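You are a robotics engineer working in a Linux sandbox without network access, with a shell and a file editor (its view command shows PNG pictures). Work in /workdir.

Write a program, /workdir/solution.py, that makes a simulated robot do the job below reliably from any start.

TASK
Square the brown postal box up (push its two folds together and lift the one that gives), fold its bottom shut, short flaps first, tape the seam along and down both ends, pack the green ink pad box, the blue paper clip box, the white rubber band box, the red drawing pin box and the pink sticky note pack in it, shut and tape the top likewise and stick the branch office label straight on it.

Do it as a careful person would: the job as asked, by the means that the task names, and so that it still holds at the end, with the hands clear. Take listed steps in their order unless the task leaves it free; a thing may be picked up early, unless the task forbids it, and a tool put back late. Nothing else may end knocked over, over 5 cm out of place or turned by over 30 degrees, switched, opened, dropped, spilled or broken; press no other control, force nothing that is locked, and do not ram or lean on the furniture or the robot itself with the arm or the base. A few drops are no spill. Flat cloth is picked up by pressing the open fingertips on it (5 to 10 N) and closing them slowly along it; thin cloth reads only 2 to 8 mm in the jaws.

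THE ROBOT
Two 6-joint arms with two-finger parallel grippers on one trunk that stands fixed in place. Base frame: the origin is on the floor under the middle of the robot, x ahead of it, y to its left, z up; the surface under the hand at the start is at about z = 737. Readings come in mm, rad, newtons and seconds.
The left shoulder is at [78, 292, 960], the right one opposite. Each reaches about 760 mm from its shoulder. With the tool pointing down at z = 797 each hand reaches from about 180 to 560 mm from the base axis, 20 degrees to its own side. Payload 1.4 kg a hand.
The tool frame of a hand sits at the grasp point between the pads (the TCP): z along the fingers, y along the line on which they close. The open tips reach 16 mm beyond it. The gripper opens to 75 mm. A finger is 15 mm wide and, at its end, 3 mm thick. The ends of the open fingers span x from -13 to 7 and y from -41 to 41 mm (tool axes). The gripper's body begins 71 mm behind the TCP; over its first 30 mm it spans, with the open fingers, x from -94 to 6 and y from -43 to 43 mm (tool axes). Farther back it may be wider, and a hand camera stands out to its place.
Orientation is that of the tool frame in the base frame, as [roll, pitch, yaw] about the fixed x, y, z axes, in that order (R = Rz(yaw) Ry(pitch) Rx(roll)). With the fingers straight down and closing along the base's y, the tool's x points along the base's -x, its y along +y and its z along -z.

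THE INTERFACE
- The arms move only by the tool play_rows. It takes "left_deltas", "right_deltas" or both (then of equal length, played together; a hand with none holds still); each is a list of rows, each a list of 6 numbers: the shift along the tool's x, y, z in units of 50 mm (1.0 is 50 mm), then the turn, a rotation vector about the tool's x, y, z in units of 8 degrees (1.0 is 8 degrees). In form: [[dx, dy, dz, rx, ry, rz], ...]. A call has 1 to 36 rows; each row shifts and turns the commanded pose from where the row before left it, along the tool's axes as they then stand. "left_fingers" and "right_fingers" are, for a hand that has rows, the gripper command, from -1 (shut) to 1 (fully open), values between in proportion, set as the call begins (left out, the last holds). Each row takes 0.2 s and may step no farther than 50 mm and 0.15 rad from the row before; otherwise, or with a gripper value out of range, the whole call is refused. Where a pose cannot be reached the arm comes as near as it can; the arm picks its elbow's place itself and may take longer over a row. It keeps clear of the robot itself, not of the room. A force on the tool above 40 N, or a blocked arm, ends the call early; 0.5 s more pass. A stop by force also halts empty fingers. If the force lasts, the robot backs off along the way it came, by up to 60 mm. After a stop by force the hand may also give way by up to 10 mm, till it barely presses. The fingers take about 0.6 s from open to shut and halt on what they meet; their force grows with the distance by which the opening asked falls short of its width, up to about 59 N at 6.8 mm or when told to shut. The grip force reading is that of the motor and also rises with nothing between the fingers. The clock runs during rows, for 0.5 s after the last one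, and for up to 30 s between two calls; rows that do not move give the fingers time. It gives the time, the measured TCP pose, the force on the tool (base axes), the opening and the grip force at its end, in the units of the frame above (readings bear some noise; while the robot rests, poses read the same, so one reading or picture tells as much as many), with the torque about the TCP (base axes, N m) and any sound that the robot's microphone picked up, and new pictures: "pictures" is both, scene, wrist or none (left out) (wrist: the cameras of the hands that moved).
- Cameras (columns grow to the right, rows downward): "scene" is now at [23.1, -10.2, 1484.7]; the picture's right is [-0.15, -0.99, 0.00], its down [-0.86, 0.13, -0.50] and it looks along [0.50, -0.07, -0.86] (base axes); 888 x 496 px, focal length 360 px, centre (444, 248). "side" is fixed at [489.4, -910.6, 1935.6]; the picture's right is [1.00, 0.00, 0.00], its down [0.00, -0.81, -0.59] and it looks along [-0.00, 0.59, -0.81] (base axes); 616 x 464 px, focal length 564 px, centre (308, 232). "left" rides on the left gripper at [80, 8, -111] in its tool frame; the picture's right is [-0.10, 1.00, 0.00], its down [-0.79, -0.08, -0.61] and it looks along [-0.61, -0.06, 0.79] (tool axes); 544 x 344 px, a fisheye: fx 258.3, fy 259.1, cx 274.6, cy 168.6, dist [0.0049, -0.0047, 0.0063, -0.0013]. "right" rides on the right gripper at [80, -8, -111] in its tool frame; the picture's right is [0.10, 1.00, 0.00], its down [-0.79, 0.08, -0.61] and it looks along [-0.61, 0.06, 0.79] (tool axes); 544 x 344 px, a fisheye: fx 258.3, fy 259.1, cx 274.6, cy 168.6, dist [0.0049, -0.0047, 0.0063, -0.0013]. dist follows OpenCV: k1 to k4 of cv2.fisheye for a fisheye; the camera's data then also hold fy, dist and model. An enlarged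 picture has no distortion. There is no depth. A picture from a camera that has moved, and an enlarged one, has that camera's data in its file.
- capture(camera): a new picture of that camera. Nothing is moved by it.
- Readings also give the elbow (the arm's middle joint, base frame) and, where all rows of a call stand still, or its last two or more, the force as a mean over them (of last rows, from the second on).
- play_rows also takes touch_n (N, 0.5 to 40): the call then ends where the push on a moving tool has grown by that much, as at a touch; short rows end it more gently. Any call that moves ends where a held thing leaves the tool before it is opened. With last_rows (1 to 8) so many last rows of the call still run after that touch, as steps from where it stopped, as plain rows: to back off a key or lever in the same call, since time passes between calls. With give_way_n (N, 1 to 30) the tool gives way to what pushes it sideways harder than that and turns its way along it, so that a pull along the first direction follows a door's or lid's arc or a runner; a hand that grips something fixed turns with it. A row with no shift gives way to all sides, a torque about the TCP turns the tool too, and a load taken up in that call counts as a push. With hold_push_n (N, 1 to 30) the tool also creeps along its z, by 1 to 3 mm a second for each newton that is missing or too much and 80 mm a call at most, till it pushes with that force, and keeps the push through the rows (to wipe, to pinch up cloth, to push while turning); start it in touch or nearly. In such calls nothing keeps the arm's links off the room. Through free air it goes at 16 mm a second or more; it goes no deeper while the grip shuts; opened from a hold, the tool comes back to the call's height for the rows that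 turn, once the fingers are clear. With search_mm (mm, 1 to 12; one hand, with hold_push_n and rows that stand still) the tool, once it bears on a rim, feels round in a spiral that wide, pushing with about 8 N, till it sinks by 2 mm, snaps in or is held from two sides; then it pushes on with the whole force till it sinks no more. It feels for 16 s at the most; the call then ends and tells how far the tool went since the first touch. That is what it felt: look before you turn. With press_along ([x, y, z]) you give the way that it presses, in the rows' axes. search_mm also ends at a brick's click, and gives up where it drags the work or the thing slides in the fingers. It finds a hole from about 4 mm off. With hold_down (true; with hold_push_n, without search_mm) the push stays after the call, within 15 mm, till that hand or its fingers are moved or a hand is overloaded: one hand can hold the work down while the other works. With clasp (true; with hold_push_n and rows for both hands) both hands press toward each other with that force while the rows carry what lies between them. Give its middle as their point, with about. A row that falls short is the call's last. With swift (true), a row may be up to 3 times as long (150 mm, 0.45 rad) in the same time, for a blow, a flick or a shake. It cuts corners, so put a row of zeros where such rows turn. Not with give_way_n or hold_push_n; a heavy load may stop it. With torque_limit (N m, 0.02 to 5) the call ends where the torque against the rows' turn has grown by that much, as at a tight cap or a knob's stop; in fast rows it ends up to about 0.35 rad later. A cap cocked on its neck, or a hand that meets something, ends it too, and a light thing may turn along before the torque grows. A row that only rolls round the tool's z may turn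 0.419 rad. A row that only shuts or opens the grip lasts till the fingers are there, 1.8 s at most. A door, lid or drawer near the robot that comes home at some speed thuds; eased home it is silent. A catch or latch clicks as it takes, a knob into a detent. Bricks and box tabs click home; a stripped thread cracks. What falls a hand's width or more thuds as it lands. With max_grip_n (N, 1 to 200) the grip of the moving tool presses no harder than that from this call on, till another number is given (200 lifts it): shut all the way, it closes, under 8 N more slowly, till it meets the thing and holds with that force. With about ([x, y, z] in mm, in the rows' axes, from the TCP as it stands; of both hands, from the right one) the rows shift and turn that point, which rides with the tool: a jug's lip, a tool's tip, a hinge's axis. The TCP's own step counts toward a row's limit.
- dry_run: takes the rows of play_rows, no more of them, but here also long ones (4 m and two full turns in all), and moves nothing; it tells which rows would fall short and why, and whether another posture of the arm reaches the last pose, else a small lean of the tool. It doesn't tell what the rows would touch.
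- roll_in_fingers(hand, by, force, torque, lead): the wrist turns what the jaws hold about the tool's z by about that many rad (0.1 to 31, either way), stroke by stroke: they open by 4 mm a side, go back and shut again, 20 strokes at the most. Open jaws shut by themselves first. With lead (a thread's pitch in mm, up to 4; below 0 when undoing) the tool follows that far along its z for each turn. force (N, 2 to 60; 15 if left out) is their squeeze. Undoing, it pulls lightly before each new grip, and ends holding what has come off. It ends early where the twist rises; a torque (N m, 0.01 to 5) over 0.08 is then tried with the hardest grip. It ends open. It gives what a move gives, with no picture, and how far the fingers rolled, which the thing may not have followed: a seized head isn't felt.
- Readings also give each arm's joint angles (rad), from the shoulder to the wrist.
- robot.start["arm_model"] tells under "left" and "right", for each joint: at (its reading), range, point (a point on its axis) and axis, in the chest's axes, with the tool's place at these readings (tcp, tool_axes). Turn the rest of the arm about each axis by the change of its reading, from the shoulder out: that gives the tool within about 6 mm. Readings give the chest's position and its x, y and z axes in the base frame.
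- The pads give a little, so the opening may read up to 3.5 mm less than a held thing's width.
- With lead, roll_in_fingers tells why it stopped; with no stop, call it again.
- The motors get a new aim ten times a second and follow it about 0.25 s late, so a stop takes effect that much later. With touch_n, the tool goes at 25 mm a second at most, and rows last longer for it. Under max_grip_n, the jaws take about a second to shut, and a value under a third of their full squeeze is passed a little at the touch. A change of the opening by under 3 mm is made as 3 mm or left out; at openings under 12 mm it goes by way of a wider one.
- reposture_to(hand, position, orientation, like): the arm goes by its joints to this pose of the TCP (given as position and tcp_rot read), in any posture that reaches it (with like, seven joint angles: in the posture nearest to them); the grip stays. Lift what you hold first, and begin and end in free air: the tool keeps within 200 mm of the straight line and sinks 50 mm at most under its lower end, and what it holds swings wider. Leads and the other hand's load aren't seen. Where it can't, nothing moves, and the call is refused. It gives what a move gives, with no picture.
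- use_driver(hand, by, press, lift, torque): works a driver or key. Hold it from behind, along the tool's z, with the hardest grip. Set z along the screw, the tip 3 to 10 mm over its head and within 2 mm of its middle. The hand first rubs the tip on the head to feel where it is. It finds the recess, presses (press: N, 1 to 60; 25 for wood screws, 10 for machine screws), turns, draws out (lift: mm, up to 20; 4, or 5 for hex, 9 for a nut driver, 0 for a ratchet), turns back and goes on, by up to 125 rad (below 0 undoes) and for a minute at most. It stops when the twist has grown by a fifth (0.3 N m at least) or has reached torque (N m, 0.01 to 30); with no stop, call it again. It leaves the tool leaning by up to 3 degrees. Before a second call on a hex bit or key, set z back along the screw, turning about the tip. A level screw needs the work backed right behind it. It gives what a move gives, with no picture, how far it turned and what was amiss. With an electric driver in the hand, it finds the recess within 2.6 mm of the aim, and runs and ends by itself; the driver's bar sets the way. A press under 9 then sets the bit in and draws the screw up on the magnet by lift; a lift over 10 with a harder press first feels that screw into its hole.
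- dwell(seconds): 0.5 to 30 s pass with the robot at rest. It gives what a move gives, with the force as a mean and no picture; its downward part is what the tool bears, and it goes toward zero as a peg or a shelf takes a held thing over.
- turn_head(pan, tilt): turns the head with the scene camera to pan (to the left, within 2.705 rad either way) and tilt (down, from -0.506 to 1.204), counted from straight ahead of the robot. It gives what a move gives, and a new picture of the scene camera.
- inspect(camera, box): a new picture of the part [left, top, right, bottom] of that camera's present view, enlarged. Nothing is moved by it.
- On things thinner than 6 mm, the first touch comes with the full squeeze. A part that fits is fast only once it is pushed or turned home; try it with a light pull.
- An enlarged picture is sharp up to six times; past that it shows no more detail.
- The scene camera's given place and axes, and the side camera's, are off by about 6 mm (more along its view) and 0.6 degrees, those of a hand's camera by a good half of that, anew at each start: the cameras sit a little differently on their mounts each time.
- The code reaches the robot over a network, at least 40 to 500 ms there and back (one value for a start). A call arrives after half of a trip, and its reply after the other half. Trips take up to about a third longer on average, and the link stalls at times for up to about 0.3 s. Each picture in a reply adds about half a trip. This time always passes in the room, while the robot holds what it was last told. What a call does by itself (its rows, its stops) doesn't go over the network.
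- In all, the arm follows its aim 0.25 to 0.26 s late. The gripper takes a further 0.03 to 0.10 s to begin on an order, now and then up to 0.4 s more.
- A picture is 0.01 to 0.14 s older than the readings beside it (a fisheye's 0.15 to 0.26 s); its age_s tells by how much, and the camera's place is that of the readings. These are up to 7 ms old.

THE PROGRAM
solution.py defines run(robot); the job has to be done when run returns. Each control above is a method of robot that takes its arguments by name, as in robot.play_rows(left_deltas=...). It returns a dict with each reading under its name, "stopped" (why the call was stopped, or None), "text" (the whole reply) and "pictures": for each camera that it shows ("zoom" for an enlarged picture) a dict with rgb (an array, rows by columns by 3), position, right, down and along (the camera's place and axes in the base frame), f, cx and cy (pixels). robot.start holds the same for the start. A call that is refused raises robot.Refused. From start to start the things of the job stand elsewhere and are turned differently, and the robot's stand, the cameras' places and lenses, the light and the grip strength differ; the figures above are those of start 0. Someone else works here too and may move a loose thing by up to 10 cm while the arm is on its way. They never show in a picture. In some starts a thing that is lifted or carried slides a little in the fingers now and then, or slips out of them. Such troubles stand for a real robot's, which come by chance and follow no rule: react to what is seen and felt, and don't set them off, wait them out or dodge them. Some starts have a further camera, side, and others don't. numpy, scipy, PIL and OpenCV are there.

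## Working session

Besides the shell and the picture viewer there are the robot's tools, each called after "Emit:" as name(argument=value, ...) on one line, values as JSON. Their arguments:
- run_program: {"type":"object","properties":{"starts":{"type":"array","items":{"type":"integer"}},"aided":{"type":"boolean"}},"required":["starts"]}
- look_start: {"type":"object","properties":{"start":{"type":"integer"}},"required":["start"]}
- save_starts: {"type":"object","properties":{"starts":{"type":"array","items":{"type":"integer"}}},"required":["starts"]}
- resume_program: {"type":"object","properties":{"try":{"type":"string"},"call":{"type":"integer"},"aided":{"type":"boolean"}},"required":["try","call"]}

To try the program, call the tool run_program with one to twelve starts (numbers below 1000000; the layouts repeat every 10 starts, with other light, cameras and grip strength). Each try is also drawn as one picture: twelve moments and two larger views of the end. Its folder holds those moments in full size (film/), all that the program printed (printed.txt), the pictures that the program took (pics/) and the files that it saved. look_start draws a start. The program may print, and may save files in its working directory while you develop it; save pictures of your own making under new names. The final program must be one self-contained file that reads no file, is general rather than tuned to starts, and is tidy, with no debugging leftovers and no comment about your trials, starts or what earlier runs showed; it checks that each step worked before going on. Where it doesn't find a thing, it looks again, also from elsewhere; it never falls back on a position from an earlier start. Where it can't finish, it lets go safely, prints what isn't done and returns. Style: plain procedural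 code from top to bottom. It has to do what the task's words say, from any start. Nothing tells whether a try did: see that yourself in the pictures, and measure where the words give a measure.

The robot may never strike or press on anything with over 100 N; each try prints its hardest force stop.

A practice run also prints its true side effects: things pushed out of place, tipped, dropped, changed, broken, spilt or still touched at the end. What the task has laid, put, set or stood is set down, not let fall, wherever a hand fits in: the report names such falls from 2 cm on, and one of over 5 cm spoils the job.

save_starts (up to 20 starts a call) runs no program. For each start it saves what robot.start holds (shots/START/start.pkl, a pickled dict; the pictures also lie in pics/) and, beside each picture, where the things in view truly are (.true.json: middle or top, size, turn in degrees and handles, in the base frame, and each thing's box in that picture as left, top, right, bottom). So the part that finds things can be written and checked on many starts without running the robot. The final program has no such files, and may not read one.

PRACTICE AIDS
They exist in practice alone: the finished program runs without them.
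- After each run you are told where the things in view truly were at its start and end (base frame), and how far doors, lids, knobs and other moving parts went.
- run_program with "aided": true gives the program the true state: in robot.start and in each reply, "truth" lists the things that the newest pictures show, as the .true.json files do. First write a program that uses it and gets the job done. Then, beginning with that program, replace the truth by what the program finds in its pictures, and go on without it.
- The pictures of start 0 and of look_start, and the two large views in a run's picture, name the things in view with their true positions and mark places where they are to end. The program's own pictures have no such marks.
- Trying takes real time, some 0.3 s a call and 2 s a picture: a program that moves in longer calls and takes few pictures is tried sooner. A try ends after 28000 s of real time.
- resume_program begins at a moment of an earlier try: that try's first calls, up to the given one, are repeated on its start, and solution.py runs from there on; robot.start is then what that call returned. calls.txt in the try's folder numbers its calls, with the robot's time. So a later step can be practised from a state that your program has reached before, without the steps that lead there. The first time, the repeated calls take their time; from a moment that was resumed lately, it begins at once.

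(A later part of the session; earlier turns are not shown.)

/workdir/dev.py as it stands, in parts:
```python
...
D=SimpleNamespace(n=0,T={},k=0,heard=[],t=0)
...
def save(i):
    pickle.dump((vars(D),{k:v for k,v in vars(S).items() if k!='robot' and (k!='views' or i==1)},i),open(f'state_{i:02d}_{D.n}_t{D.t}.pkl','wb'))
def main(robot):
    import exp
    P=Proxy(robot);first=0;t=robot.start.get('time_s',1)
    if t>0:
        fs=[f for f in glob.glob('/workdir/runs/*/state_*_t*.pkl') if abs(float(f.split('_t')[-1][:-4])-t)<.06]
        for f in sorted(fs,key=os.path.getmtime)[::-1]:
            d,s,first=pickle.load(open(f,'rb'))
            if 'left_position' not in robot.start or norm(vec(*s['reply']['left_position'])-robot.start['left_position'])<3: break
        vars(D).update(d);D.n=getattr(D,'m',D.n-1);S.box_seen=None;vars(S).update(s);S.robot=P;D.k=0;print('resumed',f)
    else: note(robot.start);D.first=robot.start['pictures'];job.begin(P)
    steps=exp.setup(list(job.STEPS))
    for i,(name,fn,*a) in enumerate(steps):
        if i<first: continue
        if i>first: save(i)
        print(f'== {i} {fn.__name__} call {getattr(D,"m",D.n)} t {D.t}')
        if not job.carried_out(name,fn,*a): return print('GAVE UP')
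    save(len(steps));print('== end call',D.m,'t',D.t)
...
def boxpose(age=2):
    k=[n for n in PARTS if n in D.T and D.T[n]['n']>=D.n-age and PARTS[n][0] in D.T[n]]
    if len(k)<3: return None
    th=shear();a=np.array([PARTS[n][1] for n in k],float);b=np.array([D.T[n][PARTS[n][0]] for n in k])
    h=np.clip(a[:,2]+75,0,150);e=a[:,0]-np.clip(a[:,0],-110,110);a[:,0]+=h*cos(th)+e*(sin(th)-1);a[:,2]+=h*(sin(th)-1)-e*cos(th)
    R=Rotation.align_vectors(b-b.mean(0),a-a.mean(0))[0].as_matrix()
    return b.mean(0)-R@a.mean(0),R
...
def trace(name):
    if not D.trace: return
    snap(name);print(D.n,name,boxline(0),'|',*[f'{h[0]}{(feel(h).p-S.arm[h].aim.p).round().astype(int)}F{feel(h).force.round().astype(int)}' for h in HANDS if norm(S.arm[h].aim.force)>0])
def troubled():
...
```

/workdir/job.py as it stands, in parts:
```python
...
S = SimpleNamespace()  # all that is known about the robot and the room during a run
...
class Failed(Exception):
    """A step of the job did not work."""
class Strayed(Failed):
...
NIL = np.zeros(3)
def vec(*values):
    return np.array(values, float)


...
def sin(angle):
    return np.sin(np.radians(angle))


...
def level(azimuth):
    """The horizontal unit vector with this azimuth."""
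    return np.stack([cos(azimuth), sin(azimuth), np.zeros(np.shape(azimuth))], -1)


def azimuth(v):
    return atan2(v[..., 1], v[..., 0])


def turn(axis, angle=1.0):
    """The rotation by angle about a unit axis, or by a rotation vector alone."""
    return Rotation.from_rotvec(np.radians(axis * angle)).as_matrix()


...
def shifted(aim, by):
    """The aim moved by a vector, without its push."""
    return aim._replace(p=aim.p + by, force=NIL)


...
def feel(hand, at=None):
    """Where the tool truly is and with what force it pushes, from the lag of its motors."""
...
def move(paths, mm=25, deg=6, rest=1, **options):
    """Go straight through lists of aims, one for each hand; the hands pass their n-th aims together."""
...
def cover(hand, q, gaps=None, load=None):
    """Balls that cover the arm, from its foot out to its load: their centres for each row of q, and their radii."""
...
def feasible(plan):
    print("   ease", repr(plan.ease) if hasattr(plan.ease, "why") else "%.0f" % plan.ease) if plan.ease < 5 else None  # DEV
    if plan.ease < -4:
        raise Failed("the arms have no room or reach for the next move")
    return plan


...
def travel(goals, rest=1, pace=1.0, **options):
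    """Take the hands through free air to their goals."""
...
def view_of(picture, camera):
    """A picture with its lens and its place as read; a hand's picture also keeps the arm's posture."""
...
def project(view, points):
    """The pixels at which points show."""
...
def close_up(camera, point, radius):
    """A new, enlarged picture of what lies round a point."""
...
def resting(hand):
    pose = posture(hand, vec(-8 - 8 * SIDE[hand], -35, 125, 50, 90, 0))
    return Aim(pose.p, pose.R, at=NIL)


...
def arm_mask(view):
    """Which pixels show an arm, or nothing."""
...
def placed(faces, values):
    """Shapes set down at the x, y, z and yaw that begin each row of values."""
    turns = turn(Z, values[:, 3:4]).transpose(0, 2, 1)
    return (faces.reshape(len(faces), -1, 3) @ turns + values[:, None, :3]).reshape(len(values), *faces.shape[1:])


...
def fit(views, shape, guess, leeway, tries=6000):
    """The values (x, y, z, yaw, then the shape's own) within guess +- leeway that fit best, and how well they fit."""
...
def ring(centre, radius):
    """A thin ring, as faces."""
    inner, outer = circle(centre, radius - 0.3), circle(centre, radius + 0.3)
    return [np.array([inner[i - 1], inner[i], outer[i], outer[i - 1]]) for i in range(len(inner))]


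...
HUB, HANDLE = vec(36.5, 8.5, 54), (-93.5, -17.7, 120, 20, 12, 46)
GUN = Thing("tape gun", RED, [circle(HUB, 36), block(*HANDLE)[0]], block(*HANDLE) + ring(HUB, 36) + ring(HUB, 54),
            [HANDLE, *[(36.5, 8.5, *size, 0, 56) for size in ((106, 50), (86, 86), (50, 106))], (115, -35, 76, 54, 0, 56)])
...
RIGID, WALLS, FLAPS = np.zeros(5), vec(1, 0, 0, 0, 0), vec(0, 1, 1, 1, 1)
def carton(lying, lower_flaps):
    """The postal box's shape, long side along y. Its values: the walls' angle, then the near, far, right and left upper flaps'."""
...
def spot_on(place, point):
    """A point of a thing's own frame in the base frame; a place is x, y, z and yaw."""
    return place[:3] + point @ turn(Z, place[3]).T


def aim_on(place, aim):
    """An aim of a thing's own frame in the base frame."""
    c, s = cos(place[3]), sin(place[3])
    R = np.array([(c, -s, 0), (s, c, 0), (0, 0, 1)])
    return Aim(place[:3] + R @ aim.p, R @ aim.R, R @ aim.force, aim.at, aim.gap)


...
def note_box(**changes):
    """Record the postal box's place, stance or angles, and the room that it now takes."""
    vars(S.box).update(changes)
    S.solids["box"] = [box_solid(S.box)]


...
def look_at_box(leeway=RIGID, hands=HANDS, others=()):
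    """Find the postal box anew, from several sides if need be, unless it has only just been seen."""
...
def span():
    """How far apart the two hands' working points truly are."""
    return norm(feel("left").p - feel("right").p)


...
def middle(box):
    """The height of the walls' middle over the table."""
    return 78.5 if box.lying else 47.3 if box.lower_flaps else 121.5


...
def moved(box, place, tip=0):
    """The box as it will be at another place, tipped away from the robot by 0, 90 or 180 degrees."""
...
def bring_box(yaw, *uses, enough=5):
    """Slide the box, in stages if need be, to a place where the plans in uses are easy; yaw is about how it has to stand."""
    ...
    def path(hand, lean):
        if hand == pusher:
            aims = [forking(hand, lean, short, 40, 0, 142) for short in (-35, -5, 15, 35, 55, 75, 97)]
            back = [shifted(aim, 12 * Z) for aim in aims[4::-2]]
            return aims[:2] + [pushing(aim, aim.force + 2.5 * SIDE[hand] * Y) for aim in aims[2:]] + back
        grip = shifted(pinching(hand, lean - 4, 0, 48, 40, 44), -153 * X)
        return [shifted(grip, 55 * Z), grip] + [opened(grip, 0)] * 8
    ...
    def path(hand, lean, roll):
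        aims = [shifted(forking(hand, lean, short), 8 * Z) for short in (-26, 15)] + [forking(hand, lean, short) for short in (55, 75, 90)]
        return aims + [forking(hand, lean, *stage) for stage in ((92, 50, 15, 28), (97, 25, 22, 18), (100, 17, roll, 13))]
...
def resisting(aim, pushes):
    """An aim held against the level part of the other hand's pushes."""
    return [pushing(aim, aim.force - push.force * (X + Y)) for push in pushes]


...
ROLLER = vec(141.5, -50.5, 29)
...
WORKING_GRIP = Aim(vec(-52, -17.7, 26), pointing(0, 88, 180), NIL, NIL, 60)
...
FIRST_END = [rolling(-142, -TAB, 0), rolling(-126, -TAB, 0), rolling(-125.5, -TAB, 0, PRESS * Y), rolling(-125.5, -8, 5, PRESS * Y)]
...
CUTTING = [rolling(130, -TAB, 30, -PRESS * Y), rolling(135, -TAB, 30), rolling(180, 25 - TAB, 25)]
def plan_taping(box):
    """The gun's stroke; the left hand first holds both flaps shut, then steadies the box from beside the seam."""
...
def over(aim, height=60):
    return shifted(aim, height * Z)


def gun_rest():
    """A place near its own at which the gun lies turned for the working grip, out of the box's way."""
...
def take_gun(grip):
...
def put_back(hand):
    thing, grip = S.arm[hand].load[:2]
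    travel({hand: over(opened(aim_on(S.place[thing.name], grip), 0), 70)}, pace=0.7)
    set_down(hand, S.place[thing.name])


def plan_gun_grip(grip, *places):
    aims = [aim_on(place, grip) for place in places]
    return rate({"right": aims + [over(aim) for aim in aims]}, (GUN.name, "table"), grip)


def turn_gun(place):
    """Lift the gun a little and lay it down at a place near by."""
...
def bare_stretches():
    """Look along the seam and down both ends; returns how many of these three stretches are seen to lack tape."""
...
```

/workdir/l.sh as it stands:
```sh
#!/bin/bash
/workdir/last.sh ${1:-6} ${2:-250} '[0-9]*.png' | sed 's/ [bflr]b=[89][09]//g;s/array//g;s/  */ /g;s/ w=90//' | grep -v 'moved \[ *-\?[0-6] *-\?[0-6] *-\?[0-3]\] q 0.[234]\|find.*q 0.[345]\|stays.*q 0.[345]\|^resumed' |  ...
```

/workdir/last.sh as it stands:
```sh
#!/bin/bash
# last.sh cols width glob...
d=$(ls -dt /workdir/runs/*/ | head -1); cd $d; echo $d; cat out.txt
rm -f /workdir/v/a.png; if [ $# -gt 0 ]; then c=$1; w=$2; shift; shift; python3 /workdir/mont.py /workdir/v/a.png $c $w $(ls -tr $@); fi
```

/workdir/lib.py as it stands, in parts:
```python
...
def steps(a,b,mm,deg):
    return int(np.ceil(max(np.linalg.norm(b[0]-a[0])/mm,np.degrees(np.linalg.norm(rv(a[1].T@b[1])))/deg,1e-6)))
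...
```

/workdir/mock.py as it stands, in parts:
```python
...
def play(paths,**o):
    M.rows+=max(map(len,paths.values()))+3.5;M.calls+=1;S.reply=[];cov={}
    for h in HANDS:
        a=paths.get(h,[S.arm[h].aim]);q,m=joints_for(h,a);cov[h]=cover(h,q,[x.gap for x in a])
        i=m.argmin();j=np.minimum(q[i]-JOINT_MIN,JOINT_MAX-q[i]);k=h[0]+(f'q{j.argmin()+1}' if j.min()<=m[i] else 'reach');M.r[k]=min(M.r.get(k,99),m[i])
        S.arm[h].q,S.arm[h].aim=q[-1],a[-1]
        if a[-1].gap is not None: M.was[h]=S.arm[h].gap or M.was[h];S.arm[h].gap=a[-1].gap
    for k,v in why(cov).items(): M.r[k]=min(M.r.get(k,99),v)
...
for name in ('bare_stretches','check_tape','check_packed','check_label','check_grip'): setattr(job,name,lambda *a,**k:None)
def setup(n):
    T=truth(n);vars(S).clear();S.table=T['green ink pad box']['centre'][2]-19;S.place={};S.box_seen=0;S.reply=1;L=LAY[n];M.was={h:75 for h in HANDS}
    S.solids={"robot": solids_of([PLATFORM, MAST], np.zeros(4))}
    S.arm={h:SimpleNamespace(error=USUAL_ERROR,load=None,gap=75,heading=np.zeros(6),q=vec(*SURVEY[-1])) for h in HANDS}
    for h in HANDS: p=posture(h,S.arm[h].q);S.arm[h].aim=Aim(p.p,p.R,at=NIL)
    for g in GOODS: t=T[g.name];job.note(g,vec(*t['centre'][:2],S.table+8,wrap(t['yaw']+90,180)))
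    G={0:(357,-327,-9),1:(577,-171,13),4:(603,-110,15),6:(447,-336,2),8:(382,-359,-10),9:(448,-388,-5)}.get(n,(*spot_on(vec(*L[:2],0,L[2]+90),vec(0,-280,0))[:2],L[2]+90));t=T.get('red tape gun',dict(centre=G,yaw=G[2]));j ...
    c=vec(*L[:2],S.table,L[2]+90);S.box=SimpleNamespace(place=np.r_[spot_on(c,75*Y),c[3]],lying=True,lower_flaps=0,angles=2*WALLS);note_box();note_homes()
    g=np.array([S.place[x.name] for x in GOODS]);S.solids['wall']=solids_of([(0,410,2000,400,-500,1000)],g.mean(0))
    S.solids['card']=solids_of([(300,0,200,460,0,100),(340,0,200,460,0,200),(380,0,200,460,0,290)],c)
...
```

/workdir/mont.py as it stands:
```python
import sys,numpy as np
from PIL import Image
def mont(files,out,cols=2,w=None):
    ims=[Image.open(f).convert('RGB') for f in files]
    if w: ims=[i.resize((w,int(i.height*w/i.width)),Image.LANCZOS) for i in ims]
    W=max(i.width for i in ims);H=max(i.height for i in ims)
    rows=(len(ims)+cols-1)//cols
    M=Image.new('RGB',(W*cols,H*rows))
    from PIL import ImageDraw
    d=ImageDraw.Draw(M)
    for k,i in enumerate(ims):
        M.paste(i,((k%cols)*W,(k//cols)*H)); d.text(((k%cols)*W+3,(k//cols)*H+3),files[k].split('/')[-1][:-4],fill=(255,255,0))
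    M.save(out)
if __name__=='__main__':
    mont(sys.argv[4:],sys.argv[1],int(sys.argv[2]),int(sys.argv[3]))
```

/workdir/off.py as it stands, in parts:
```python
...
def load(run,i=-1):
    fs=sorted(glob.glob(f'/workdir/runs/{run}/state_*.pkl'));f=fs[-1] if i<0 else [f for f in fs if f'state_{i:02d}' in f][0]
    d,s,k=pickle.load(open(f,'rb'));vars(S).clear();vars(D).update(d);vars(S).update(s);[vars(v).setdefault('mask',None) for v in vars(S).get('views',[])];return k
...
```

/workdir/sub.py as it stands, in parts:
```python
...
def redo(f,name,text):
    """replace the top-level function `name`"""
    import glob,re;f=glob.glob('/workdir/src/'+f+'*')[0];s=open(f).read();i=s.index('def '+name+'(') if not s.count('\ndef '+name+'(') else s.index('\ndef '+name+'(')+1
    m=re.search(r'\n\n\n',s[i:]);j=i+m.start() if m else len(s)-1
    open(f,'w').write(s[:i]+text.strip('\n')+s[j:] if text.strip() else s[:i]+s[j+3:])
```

```bash
cd /workdir && ./l.sh 3 420; grep 'red tape' runs/094*/out.txt
```

```text
/workdir/runs/094_start6/
== 8 tape_seam call 118 t 315.0
 gun gap 21.8
 find tape [ 383.1 -428. 741.3 42.4] m 0.72 q 0.26
 gun gap 21.8
147 held [ 0.8 -1.3 2.3] yaw+0.3 w=89 bb=85 | l[ 2 11 -3]F[ 0 -2 -23]
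x 34 felt [ 34. -76.4 12.8] [ 0.4 0.4 -8.1] []
x 28 felt [ 28.5 -79.1 12.8] [ 0.4 0.5 -8. ] []
x 22 felt [ 23.9 -79.5 12.5] [-0.1 0.6 -7.5] []
x 16 felt [ 16. -80.1 12.5] [ 0.2 0.7 -7.7] []
x 10 felt [ 11.9 -80.7 12.3] [-1. 0.9 -6.5] []
x 4 felt [ 3.8 -80.9 12.2] [ 0.6 0.7 -7.8] []
x -2 felt [ 1.2 -82.5 12.4] [-0.8 0.9 -6.9] []
x -34 felt [-31.3 -28.8 13.3] [-0.7 0.6 -7.4] [(163, 'rip, rip')]
164 stuck [-2.8 -1.5 2.3] yaw+0.3 w=89 | l[ 1 8 -4]F[ 0 -1 -23] r[ 9 -3 1]F[-1 0 -7]
{'name': 'red tape gun', 'centre': [482.0, -93.0, 1072.0], 'size': [307.0, 125.0, 58.0], 'yaw': -17.0, 'tilt': 94, 'foot_top_z': [907.0, 1236.0], 'han
ENOUGH Error
heard 163:rr
{'name': 'red tape gun', 'centre': [482.0, -93.0, 1072.0], 'size': [307.0, 125.0, 58.0], 'yaw': -17.0, 'tilt': 94, 'foot_top_z': [907.0, 1236.0], 'handles': [[450.0, -77.0, 1160.0]], 'n': 164}
```

View /workdir/v/a.png

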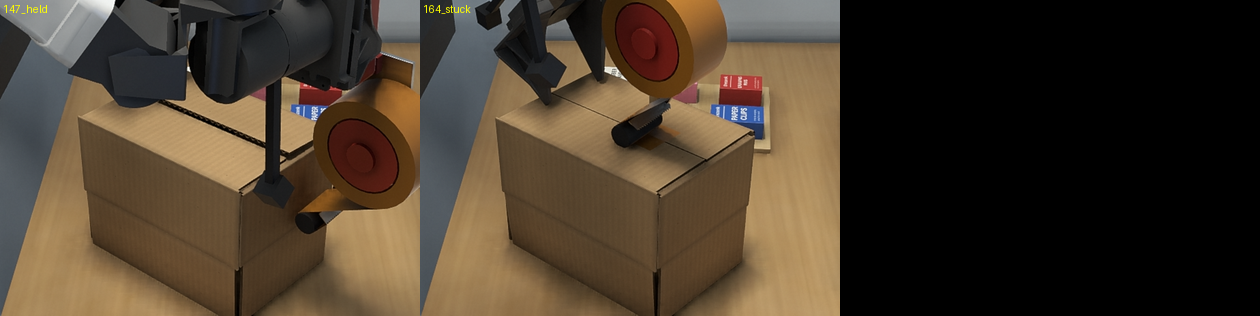

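```bash
cd /workdir && sed -n '/^== 23/,$p' runs/093_start3/out.txt | sed 's/ [bflr][bt]=[89][09]//g;s/  */ /g' | cut -c1-170 | head -12; sed -n '/^== 20/,/^== 21/p' runs/093_start3/out.txt | grep span| cut -c1-100;  sed -n '/^== 16/,/^== 17/p' runs/093_start3/out.txt | grep span| cut -c1-100
./ed <<'EOF'
sub('70','''def gun_load(grip):''','''GUN_RIMS = np.array([face for centre, radius in ((HUB, 54), (ROLLER, 12)) for z in (5, 53) for face in ring(vec(*centre[:2], z), radius)]
                    + [np.array([(20, -43, 5), (141, -62, 5), (141, -62, 53), (20, -43, 53)])])


def gun_load(grip):''')
redo('70','tape_seam','''def line_up(*halves):
    """The gun pivots a little in the jaws and the box sways under the left hand; see both, and bend the stroke to them."""
    tool, expected = feel("right", NIL), S.box.place + vec(0, 0, middle(S.box) - 47.3, 0)
    views = [view_of(S.robot.capture(camera="left")["pictures"]["left"], "left"), close_up("scene", spot_on(expected, vec(0, -70, 110)), 190)]
    place = fit(views, carton(False, 90), np.r_[expected, 90 * (WALLS + FLAPS)], np.r_[12, 12, 1, 4, RIGID], 600).values[:4]

    def held(values):
        seats = turn(Y, values[:, :1]) @ WORKING_GRIP.R @ tool.R.T
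        return tool.p + (GUN_RIMS - WORKING_GRIP.p - values[:, 1, None, None, None] * X) @ seats[:, None]
    pivot, slide = fit(views, held, np.zeros(6), vec(0, 0, 0, 0, 16, 10), 300).values[4:]
    S.seen = views, held, place  # DEV
    print("   line up", (place - expected), "pivot %.1f slide %.1f" % (pivot, slide))  # DEV
    roller = (ROLLER - WORKING_GRIP.p - slide * X) @ turn(Y, pivot) @ WORKING_GRIP.R
    sway = np.r_[place[:3] - turn(Z, place[3] - expected[3]) @ expected[:3], place[3] - expected[3]]
    return [[aim_on(sway, aim._replace(R=aim.R @ turn(Y, -np.clip(pivot, -6, 6)), at=roller)) for aim in half["right"]] for half in halves]


def roll_along(stroke, hold):
    """Lead the roller through these aims against the left hand's hold; returns what was heard."""
    S.heard = ""
    move({"right": stroke, "left": resisting(hold, stroke)}, mm=7, deg=4)
    return S.heard


def lay_strip(first, second):
    """Roll one strip up the right end, along the seam and down the left end. Tells whether it was heard to stick all the way."""
    hold, brace = first["left"][0], second["left"][0]
    travel({"right": over(first["right"][0], 70), "left": over(hold, 70)}, pace=0.7)
    midway = level(S.box.place[3]) * 38 * (sin(S.box.angles[1]) - sin(S.box.angles[2]))  # between the flaps' edges
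    move({"left": [shifted(hold, midway + rise * Z) for rise in (60, 30)] + [hold]}, mm=8)
    first, second = line_up(first, second)
    trace("held")  # DEV
    sounds = [roll_along(first[:len(FIRST_END)], hold), roll_along(first[len(FIRST_END):], hold)]
    trace("half")  # DEV
    move({"left": [over(hold, 0), over(hold, 40)]})
    travel({"left": over(brace, 30)}, rest=0)
    move({"left": [over(brace, 0), brace]}, mm=10)
    sounds.append(roll_along(second[:-len(CUTTING)], brace))
    roll_along(second[-len(CUTTING):], brace)
    trace("taped")  # DEV
    move({"left": [over(brace, 0), over(brace, 40)]})
    return all("rip" in sound and "snap" not in sound for sound in sounds)


def tape_seam():
    if plan_gun_grip(WORKING_GRIP, S.place[GUN.name]).ease < -2:
        turn_gun(gun_rest())
    look_at_box(vec(0, 8, 8, 0, 0))
    bring_box(azimuth(S.home) + 55, plan_taping, enough=-1)
    halves, before = feasible(plan_taping(S.box)).choice, moved(S.box, S.box.place)
    take_gun(WORKING_GRIP)
    move({"right": [over(S.arm["right"].aim, 90)]}, mm=15)
    whole = lay_strip(*halves)
    note_box(angles=90 * (WALLS + FLAPS))
    travel({"left": resting("left")})
    put_back("right")
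    look_at_box(vec(0, 6, 6, 0, 0), others=[before])
    if not whole or min(S.box.angles[1:3]) < 75 or bare_stretches():
        raise Failed("the tape does not hold the seam from end to end")
    note_box(angles=90 * (WALLS + FLAPS))
''')
sub('20','''        stopped, meant =''','''        S.heard += str(S.reply.get("heard") or "")
        stopped, meant =''')
sub('90','S.place, S.box_seen = {}, None','S.place, S.box_seen, S.heard = {}, None, ""')
sub('62','if abs(span() - width) > 16:','if not -16 < span() - width < 16 + paths["left"][0].gap / 3:')
EOF
cat >> dev.py <<'EOF'
def roller():
    g=D.T.get('red tape gun');b=boxpose(0)
    if not g or g['n']<D.n or not b: return ''
    ax=b[1][:,2]*np.sign(b[1][:,2]@level(S.box.place[3]));c=(g['centre']-b[0])@ax;h=(g['handles'][0]-b[0])@ax
    return 'roller x %.0f tilt %d'%(c+(c-h)*1.5,g['tilt'])
EOF
sed -i "s/if norm(S.arm\[h\].aim.force)>0\])/if norm(S.arm[h].aim.force)>0],roller() if S.arm['right'].load else '')/" dev.py
cat > exp.py <<'EOF'
from dev import *
def setup(steps):
    D.patience=1
    def tr(name):
        trace(name)
        if name=='held':
            views,held,place=S.seen;del S.seen;pickle.dump((views,feel('right',NIL),place),open(f'lu_{D.n}.pkl','wb'))
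    job.trace=tr
    return steps[:9]+steps[8:9]
EOF
```

```text
== 23 stick_label call 463 t 1297.9
 box [477 95 72 90 90 90 90 90] moved [ 0 -1 0] q 0.25 466 true [-1.3 3.2 1.9] yaw+0.3 w=89
 box [479 96 72 90 90 90 90 90] moved [1 0 0] q 0.26 468 true [-2.1 4.1 1.9] yaw+0.1 w=89
 span 5.0 span 2.2 span 2.0 span 2.6473 carried [-6.2 -3.7 1.8] yaw-18.6 w=89 | l[-8 -3 0]F[ 2 -5 3] r[6 1 2]F[-2 7 -1]
 box [481 88 52 90 90 90 90 90] moved [2 0 2] q 0.25 476 true [-2.2 2.3 1.9] yaw-0.2 w=89
 box [480 90 51 90 90 90 90 90] moved [-1 2 -1] q 0.22 478 true [-3.3 0.3 1.9] yaw+0.7 w=89
 span 6.0 span 4.2 span 4.0 span 3.6483 carried [-1.9 -6.1 1.8] yaw-13.4 w=89 | l[-7 0 -3]F[ 0 -6 3] r[11 0 3]F[-1 8 -1]
484 STOPPED stopped in row 6 (right hand): the held thing left the tool; the commanded pose is now the measured one
 box [486 82 37 90 90 90 90 90] moved [ 5 -1 0] q 0.26 487 true [-2.3 1.8 1.8] yaw+0.0 w=89
 box [486 84 37 90 90 90 90 90] moved [0 1 0] q 0.29 489 true [-3. 1. 1.9] yaw-0.1 w=89
 span 9.1 span 7.8 span 9.3 span 9.0494 carried [-6.9 -6.9 1.9] yaw-29.7 w=89 | l[-1 6 -5]F[-3 -8 1] r[ 8 -5 2]F[ 3 8 -1]
 box [486 73 8 90 90 90 90 90] moved [ 6 -2 -1] q 0.25 497 true [-2.5 0.5 1.9] yaw+0.0 w=89
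   span 11.6   span 7.8   span 7.0   span 8.8403 carried [36.  15.4  1.8] yaw+37.3 w=89 lb=89 rb=89 
   span 6.1   span 3.2   span 3.2   span 3.4413 carried [-31.8 -10.7   1.8] yaw+31.1 w=89 lb=89 rb=8
   span 11.0   span 10.7   span 11.2   span 10.9333 carried [-55.9   4.3   1.8] yaw-27.5 w=89 lb=89 
```

Emit:
resume_program(try="093_start6", call=118, aided=true)

```text
start 6: the program ran to its end; ended at 319 s after 1 calls; force stops 0; side effects: none; picture: runs/095_start6/film.png
truly, at the start (base frame, mm): brown postal box middle [453.0, 29.0, 744.0], turned -87.0 degrees; green ink pad box middle [482.0, 236.0, 761.0], turned 87.0 degrees; brown postal box inside top [413.0, 27.0, 820.0], turned -87.0 degrees; blue paper clip box middle [592.0, 231.0, 763.0], turned 87.0 degrees; white rubber band box middle [418.0, 329.0, 765.0], turned 87.0 degrees; red drawing pin box middle [600.0, 320.0, 764.0], turned 87.0 degrees; pink sticky note pack middle [512.0, 324.0, 766.0], turned 87.0 degrees; branch office label middle [492.0, -503.0, 817.0], turned -90.0 degrees; brown postal box back bottom flap middle [377.0, -125.0, 753.0], turned to 0.0 degrees (shut 90.0, open 0.0); brown postal box right bottom flap middle [383.0, -160.0, 746.0], turned to -0.0 degrees (shut 90.0, open 0.0); goods board middle [506.0, 280.0, 746.0], turned 87.0 degrees; brown postal box front bottom flap middle [369.0, 25.0, 744.0], turned to 0.0 degrees (shut 90.0, open 0.0); brown postal box left bottom flap middle [371.0, 60.0, 750.0], turned to 0.0 degrees (shut 90.0, open 0.0); brown postal box back wall middle [461.0, -120.0, 753.0], turned to 178.0 degrees (shut 90.0, open 0.0); brown postal box right wall middle [463.0, -156.0, 746.0], turned to 2.0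 degrees (shut 90.0, open 0.0); brown postal box left wall middle [451.0, 64.0, 750.0], turned to 2.0 degrees (shut 90.0, open 0.0)
truly, at the end (base frame, mm): brown postal box middle [412.0, -102.0, 863.0], turned -37.0 degrees; green ink pad box middle [482.0, 236.0, 761.0], turned 87.0 degrees; brown postal box inside top [458.0, -41.0, 903.0], turned -37.0 degrees; blue paper clip box middle [592.0, 231.0, 763.0], turned 87.0 degrees; white rubber band box middle [418.0, 329.0, 765.0], turned 87.0 degrees; red drawing pin box middle [600.0, 320.0, 764.0], turned 87.0 degrees; pink sticky note pack middle [512.0, 324.0, 766.0], turned 87.0 degrees; branch office label middle [492.0, -503.0, 817.0], turned -90.0 degrees; red tape gun middle [447.0, -337.0, 771.0], turned 2.0 degrees; brown postal box front bottom flap middle [430.0, -78.0, 933.0], turned to 51.5 degrees (shut 90.0, open 0.0); label feeder middle [518.0, -503.0, 779.0], turned -90.0 degrees; brown postal box right bottom flap middle [518.0, -86.0, 907.0], turned to 86.6 degrees (shut 90.0, open 0.0); brown postal box right wall middle [548.0, -109.0, 863.0], turned to 89.3 degrees (shut 90.0, open 0.0); brown postal box front top flap middle [412.0, -102.0, 779.0], turned to 0.8 degrees (shut 90.0, open 0.0); brown postal box right top flap middle [548.0, -109.0, 783.0], turned to 0.0 degrees (shut 90.0, open 0.0); brown postal box left wall middle [370.0, 26.0, 863.0], turned to 89.3 degrees (shut 90.0, open 0.0)
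truly, parts that move: brown postal box back bottom flap turns from 90 (shut) to 0 (open) degrees: 0 at the start, 0 to 38.6 on the way, 38.6 at the end; brown postal box right bottom flap turns from 90 (shut) to 0 (open) degrees: -0 at the start, -0 to 86.6 on the way, 86.6 at the end; brown postal box front bottom flap turns from 90 (shut) to 0 (open) degrees: 0 at the start, 0 to 51.5 on the way, 51.5 at the end; brown postal box left bottom flap turns from 90 (shut) to 0 (open) degrees: 0 at the start, 0 to 87.6 on the way, 87.6 at the end; brown postal box back wall turns from 90 (shut) to 0 (open) degrees: 178 at the start, 90.7 to 178 on the way, 90.7 at the end; brown postal box right wall turns from 90 (shut) to 0 (open) degrees: 2 at the start, 2 to 89.3 on the way, 89.3 at the end; brown postal box left wall turns from 90 (shut) to 0 (open) degrees: 2 at the start, 2 to 89.3 on the way, 89.3 at the end; brown postal box left top flap turns from 90 (shut) to 0 (open) degrees: -0 at the start, -0 to -0 on the way, -0 at the end
```

```bash
cd /workdir && ./l.sh 3 420; cat > lu.py <<'EOF'
from off import *
f=sorted(glob.glob('runs/*/lu_*.pkl'),key=os.path.getmtime)[-1];views,tool,place=pickle.load(open(f,'rb'))
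def held(values):
    seats = turn(Y, values[:, :1]) @ WORKING_GRIP.R @ tool.R.T
    return tool.p + (GUN_RIMS - WORKING_GRIP.p - values[:, 1, None, None, None] * X) @ seats[:, None]
r=fit(views, held, np.zeros(6), vec(0, 0, 0, 0, 16, 10), 300);print(r);ims=[]
for v in views:
    print(fit([v], held, np.zeros(6), vec(0, 0, 0, 0, 16, 10), 300))
    k=500/v.rgb.shape[0];im=cv2.resize(v.rgb,None,fx=k,fy=k);m=cv2.resize(np.uint8(arm_mask(v)),im.shape[1::-1])>0;im[m]=im[m]*.7+vec(0,0,60)
    for F,c in((held(r.values[None,4:])[0],(0,255,0)),(placed(carton(False,90)(90*np.ones((1,5))),place[None])[0],(0,255,255))):
        cv2.polylines(im,np.int32(project(v,F)*k),True,c,1)
    ims.append(im)
Image.fromarray(np.hstack(ims)).save('v/a.png')
EOF
python3 lu.py
```

```text
/workdir/runs/095_start6/
== 8 tape_seam call 118 t 315.0
119 318.9 ^^^^^^^^^^^^^^^^^^^^^^^^^^^^^^^^^^^^^^^^^^^^^^^^^^^^^^^^^^^^^^^^^^^^^^
 File "/workdir/job.py", line 504, in travel
 return play({hand: aims + aims[-1:] * rest for hand, aims in free_way(goals, pace).items()}, **options)
 File "/workdir/job.py", line 301, in play
 S.heard += str(S.reply.get("heard") or "")
 ^^^^^^^
AttributeError: 'types.SimpleNamespace' object has no attribute 'heard'
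ls: cannot access '[0-9]*.png': No such file or directory
Traceback (most recent call last):
  File "/workdir/mont.py", line 15, in <module>
    mont(sys.argv[4:],sys.argv[1],int(sys.argv[2]),int(sys.argv[3]))
    ~~~~^^^^^^^^^^^^^^^^^^^^^^^^^^^^^^^^^^^^^^^^^^^^^^^^^^^^^^^^^^^^
  File "/workdir/mont.py", line 6, in mont
    W=max(i.width for i in ims);H=max(i.height for i in ims)
ValueError: max() iterable argument is empty
Traceback (most recent call last):
  File "/workdir/lu.py", line 2, in <module>
    f=sorted(glob.glob('runs/*/lu_*.pkl'),key=os.path.getmtime)[-1];views,tool,place=pickle.load(open(f,'rb'))
      ~~~~~~~~~~~~~~~~~~~~~~~~~~~~~~~~~~~~~~~~~~~~~~~~~~~~~~~~~^^^^
IndexError: list index out of range
```

View /workdir/v/a.png

```text
The path /workdir/v/a.png does not exist. Please provide a valid path.
```

```bash
cd /workdir && sed -i "s/S.box_seen=None;vars(S).update(s)/S.box_seen=None;S.heard='';vars(S).update(s)/" dev.py; sed -i "s/S.box_seen=0;/S.box_seen=0;S.heard='';/; s/M.rows+=max/S.heard+='rip';M.rows+=max/; s/^def setup(n):/job.line_up=lambda *h:[x['right'] for x in h]\ndef setup(n):/" mock.py
```

```text
(no output)
```

Emit:
resume_program(try="093_start6", call=118, aided=true)

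```text
start 6: the program ran to its end; ended at 556 s after 87 calls; force stops 0; side effects: none; picture: runs/096_start6/film.png
truly, at the start (base frame, mm): brown postal box middle [453.0, 29.0, 744.0], turned -87.0 degrees; green ink pad box middle [482.0, 236.0, 761.0], turned 87.0 degrees; brown postal box inside top [413.0, 27.0, 820.0], turned -87.0 degrees; blue paper clip box middle [592.0, 231.0, 763.0], turned 87.0 degrees; white rubber band box middle [418.0, 329.0, 765.0], turned 87.0 degrees; red drawing pin box middle [600.0, 320.0, 764.0], turned 87.0 degrees; pink sticky note pack middle [512.0, 324.0, 766.0], turned 87.0 degrees; branch office label middle [492.0, -503.0, 817.0], turned -90.0 degrees; brown postal box back bottom flap middle [377.0, -125.0, 753.0], turned to 0.0 degrees (shut 90.0, open 0.0); brown postal box right bottom flap middle [383.0, -160.0, 746.0], turned to -0.0 degrees (shut 90.0, open 0.0); goods board middle [506.0, 280.0, 746.0], turned 87.0 degrees; brown postal box front bottom flap middle [369.0, 25.0, 744.0], turned to 0.0 degrees (shut 90.0, open 0.0); brown postal box left bottom flap middle [371.0, 60.0, 750.0], turned to 0.0 degrees (shut 90.0, open 0.0); brown postal box back wall middle [461.0, -120.0, 753.0], turned to 178.0 degrees (shut 90.0, open 0.0); brown postal box right wall middle [463.0, -156.0, 746.0], turned to 2.0 degrees (shut 90.0, open 0.0); brown postal box left wall middle [451.0, 64.0, 750.0], turned to 2.0 degrees (shut 90.0, open 0.0)
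truly, at the end (base frame, mm): brown postal box middle [416.0, -106.0, 863.0], turned -37.0 degrees; green ink pad box middle [482.0, 236.0, 761.0], turned 87.0 degrees; brown postal box inside top [463.0, -45.0, 903.0], turned -37.0 degrees; blue paper clip box middle [592.0, 231.0, 763.0], turned 87.0 degrees; white rubber band box middle [418.0, 329.0, 765.0], turned 87.0 degrees; red drawing pin box middle [600.0, 320.0, 764.0], turned 87.0 degrees; pink sticky note pack middle [512.0, 324.0, 766.0], turned 87.0 degrees; branch office label middle [492.0, -503.0, 817.0], turned -90.0 degrees; brown postal box front bottom flap middle [439.0, -75.0, 909.0], turned to 90.3 degrees (shut 90.0, open 0.0); brown postal box right bottom flap middle [522.0, -89.0, 905.0], turned to 90.0 degrees (shut 90.0, open 0.0); brown postal box left bottom flap middle [404.0, -1.0, 905.0], turned to 90.0 degrees (shut 90.0, open 0.0); brown postal box left wall middle [374.0, 23.0, 863.0], turned to 89.4 degrees (shut 90.0, open 0.0); brown postal box back bottom flap middle [487.0, -14.0, 909.0], turned to 90.3 degrees (shut 90.0, open 0.0); brown postal box right wall middle [553.0, -112.0, 863.0], turned to 89.4 degrees (shut 90.0, open 0.0); brown postal box back wall middle [510.0, 16.0, 863.0], turned to 90.6 degrees (shut 90.0, open 0.0); brown postal box left top flap middle [374.0, 23.0, 783.0], turned to -0.0 degrees (shut 90.0, open 0.0)
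truly, parts that move: brown postal box back bottom flap turns from 90 (shut) to 0 (open) degrees: 0 at the start, 0 to 90.3 on the way, 90.3 at the end; brown postal box right bottom flap turns from 90 (shut) to 0 (open) degrees: -0 at the start, -0 to 90 on the way, 90 at the end; brown postal box front bottom flap turns from 90 (shut) to 0 (open) degrees: 0 at the start, 0 to 90.3 on the way, 90.3 at the end; brown postal box left bottom flap turns from 90 (shut) to 0 (open) degrees: 0 at the start, 0 to 90 on the way, 90 at the end; brown postal box back wall turns from 90 (shut) to 0 (open) degrees: 178 at the start, 90.6 to 178 on the way, 90.6 at the end; brown postal box right wall turns from 90 (shut) to 0 (open) degrees: 2 at the start, 2 to 89.4 on the way, 89.4 at the end; brown postal box left wall turns from 90 (shut) to 0 (open) degrees: 2 at the start, 2 to 89.4 on the way, 89.4 at the end; brown postal box left top flap turns from 90 (shut) to 0 (open) degrees: -0 at the start, -0 to -0 on the way, -0 at the end
```

```bash
cd /workdir && ./l.sh 3 420; python3 lu.py
```

```text
/workdir/runs/096_start6/
== 8 tape_seam call 118 t 315.0
 gun gap 21.8
 find tape [ 381.6 -428.6 740.9 42.6] m 0.73 q 0.26
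 gun gap 21.8
 line up [-5. 0. 1. 1.8] pivot 0.3 slide 4.3
149 held [ 0.4 -1.5 2.3] yaw+0.3 w=89 bb=84 | l[ 3 12 -2]F[ 0 -2 -23] roller x 7 tilt 90
152 half [-4. -1.3 2.3] yaw+0.3 w=89 | l[ 1 8 -4]F[ 0 -1 -22] r[ 9 -3 3]F[ 0 1 -4] roller x 14 tilt 92
158 taped [ 3.9 -1.5 2.4] yaw+0.4 w=89 | l[-11 -2 6]F[ 1 -1 -22] roller x -1 tilt 91
 tape [0 0 1] 1.0 1.3 tape [0 0 1] 1.0 1.4 tape [0 1 0] 1.0 1.4== 9 tape_seam call 169 t 449.3
 find tape [ 380.2 -426.4 741.4 41.9] m 0.71 q 0.25
 gun gap 21.8
 line up [-0.7 1.4 -0.2 2. ] pivot -1.3 slide 1.9
185 held [ 2.7 -2.8 2.3] yaw+0.7 w=89 | l[-15 9 -4]F[ 4 -3 -27] roller x 1 tilt 90
188 half [ 2.4 -3. 2.3] yaw+0.6 w=89 | l[-14 9 -4]F[ 4 -3 -27] r[ 7 -2 2]F[-1 0 -3] roller x 4 tilt 90
194 taped [ 2.9 -8.3 2.4] yaw+1.0 w=89 | l[-8 -4 6]F[ 0 0 -21] roller x 0 tilt 90
 tape [0 0 1] 1.0 1.3 tape [0 0 1] 1.0 1.4 tape [0 1 0] 1.0 1.4== end call 205 t 555.9
heard 150:r 151:rrrr 156:rrrr 157:snap 186:r 187:rrrr 192:rr 193:snap
Fit(values=array([ 0. ,  0. ,  0. ,  0. , -1.3,  1.9]), support=np.float64(145.81295787133146), quality=np.float64(0.15310303670250733))
Fit(values=array([  0.,   0.,   0.,   0.,  -0., -10.]), support=np.float64(40.1167594444837), quality=np.float64(0.0720710055967729))
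Fit(values=array([ 0.,  0.,  0.,  0., -2.,  0.]), support=np.float64(126.49423603515662), quality=np.float64(0.20260308038529692))
```

View /workdir/v/a.png

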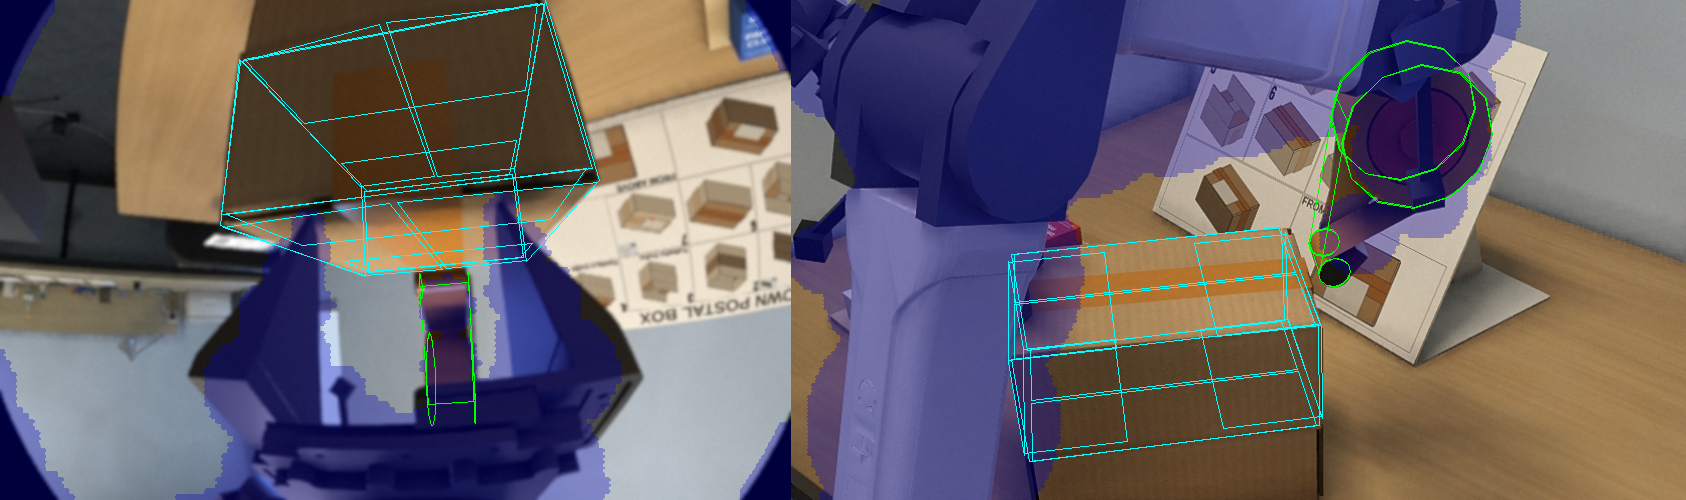

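```bash
cd /workdir && ./ed <<'EOF'
sub('70','''[view_of(S.robot.capture(camera="left")["pictures"]["left"], "left"), close_up("scene", spot_on(expected, vec(0, -70, 110)), 190)]''','''[close_up("scene", spot_on(expected, vec(0, -70, 130)), 170)]''')
sub('70','''    def held(values):
        seats = turn(Y, values[:, :1]) @ WORKING_GRIP.R @ tool.R.T
        return tool.p + (GUN_RIMS - WORKING_GRIP.p - values[:, 1, None, None, None] * X) @ seats[:, None]
    pivot, slide = fit(views, held, np.zeros(6), vec(0, 0, 0, 0, 16, 10), 300).values[4:]
    S.seen = views, held, place  # DEV
    print("   line up", (place - expected), "pivot %.1f slide %.1f" % (pivot, slide))  # DEV
    roller = (ROLLER - WORKING_GRIP.p - slide * X) @ turn(Y, pivot) @ WORKING_GRIP.R
''','''    def held(seats):
        turns = turn(Y, seats[:, 3:]) @ WORKING_GRIP.R @ tool.R.T
        return tool.p + (GUN_RIMS - WORKING_GRIP.p + seats[:, None, None, :3]) @ turns[:, None]
    values, _, quality = fit(views, held, np.zeros(8), vec(0, 0, 0, 0, 10, 5, 5, 15), 1500)
    *slide, pivot = values[4:] * (quality > 0.15)
    print("   line up", (place - expected), values[4:], "q %.2f" % quality)  # DEV
    roller = (ROLLER - WORKING_GRIP.p + slide) @ turn(Y, pivot) @ WORKING_GRIP.R
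''')
sub('70','-PRESS * Z','-6 * Z',0)
sub('20','''Load = namedtuple("Load", "thing grip weight centre balls")
''','''Load = namedtuple("Load", "thing grip weight centre balls")
NOTHING = Load(None, None, 0, NIL, np.zeros((0, 4)))
''')
sub('40','cover(hand, S.arm[hand].q[None])','cover(hand, S.arm[hand].q[None], load=NOTHING)')
EOF
python3 - <<'EOF'
from PIL import Image
im=Image.open('/workdir/runs/093_start3/film.png');print(im.size)
w,h=im.size;im.crop((0,int(h*.55),w,h)).save('/workdir/v/a.png')
EOF
ls v | head -50; ls runs/00[2-6]*/ | head -40
```

```text
(1280, 1000)
A1.pkl
A4.pkl
A8.pkl
A9.pkl
H1.pkl
H4.pkl
H8.pkl
H9.pkl
a.png
b.png
dry.pkl
obs16.npy
obs3.npy
obs6.npy
scenes.png
sides.png
tr1.pkl
tr4.pkl
tr8.pkl
tr9.pkl
runs/002_start6/:
box.png
calls.txt
card.png
card1.png
card2.png
card3.png
film
film.png
gun.png
guns.png
lab.png
labs.png
pics
printed.txt
solution.py

runs/003_start6/:
calls.txt
film
film.png
g0scene.pkl
g0scene.png
g0side.pkl
g0side.png
g1scene.pkl
g1scene.png
g1side.pkl
g1side.png
g2scene.pkl
g2scene.png
g2side.pkl
g2side.png
g3scene.pkl
g3scene.png
g3side.pkl
g3side.png
pics
printed.txt
solution.py
```

View /workdir/v/a.png

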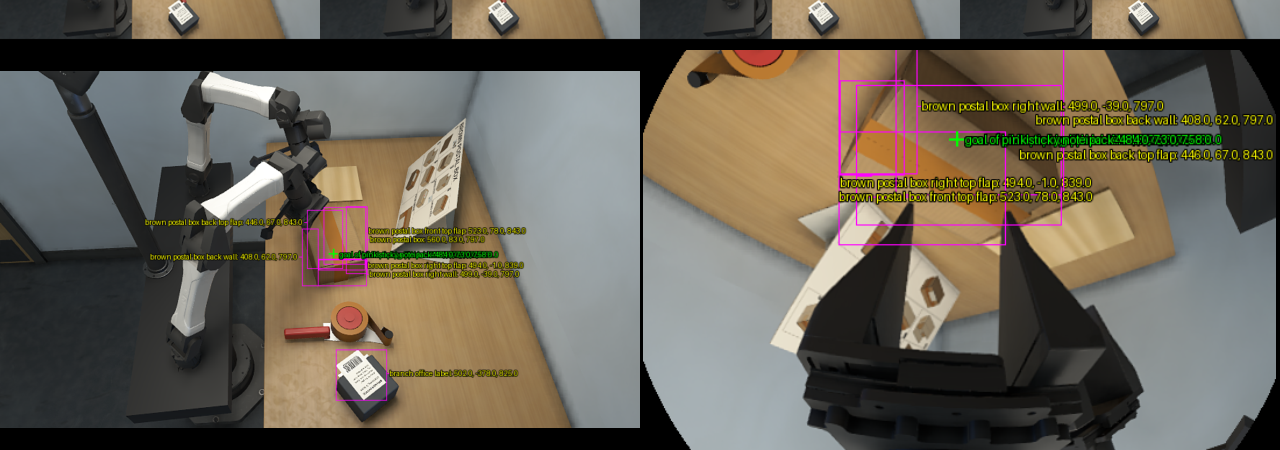

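```bash
cd /workdir && python3 mont.py v/a.png 2 700 runs/002_start6/card[23].png runs/002_start6/lab.png runs/002_start6/labs.png
```

```text
(no output)
```

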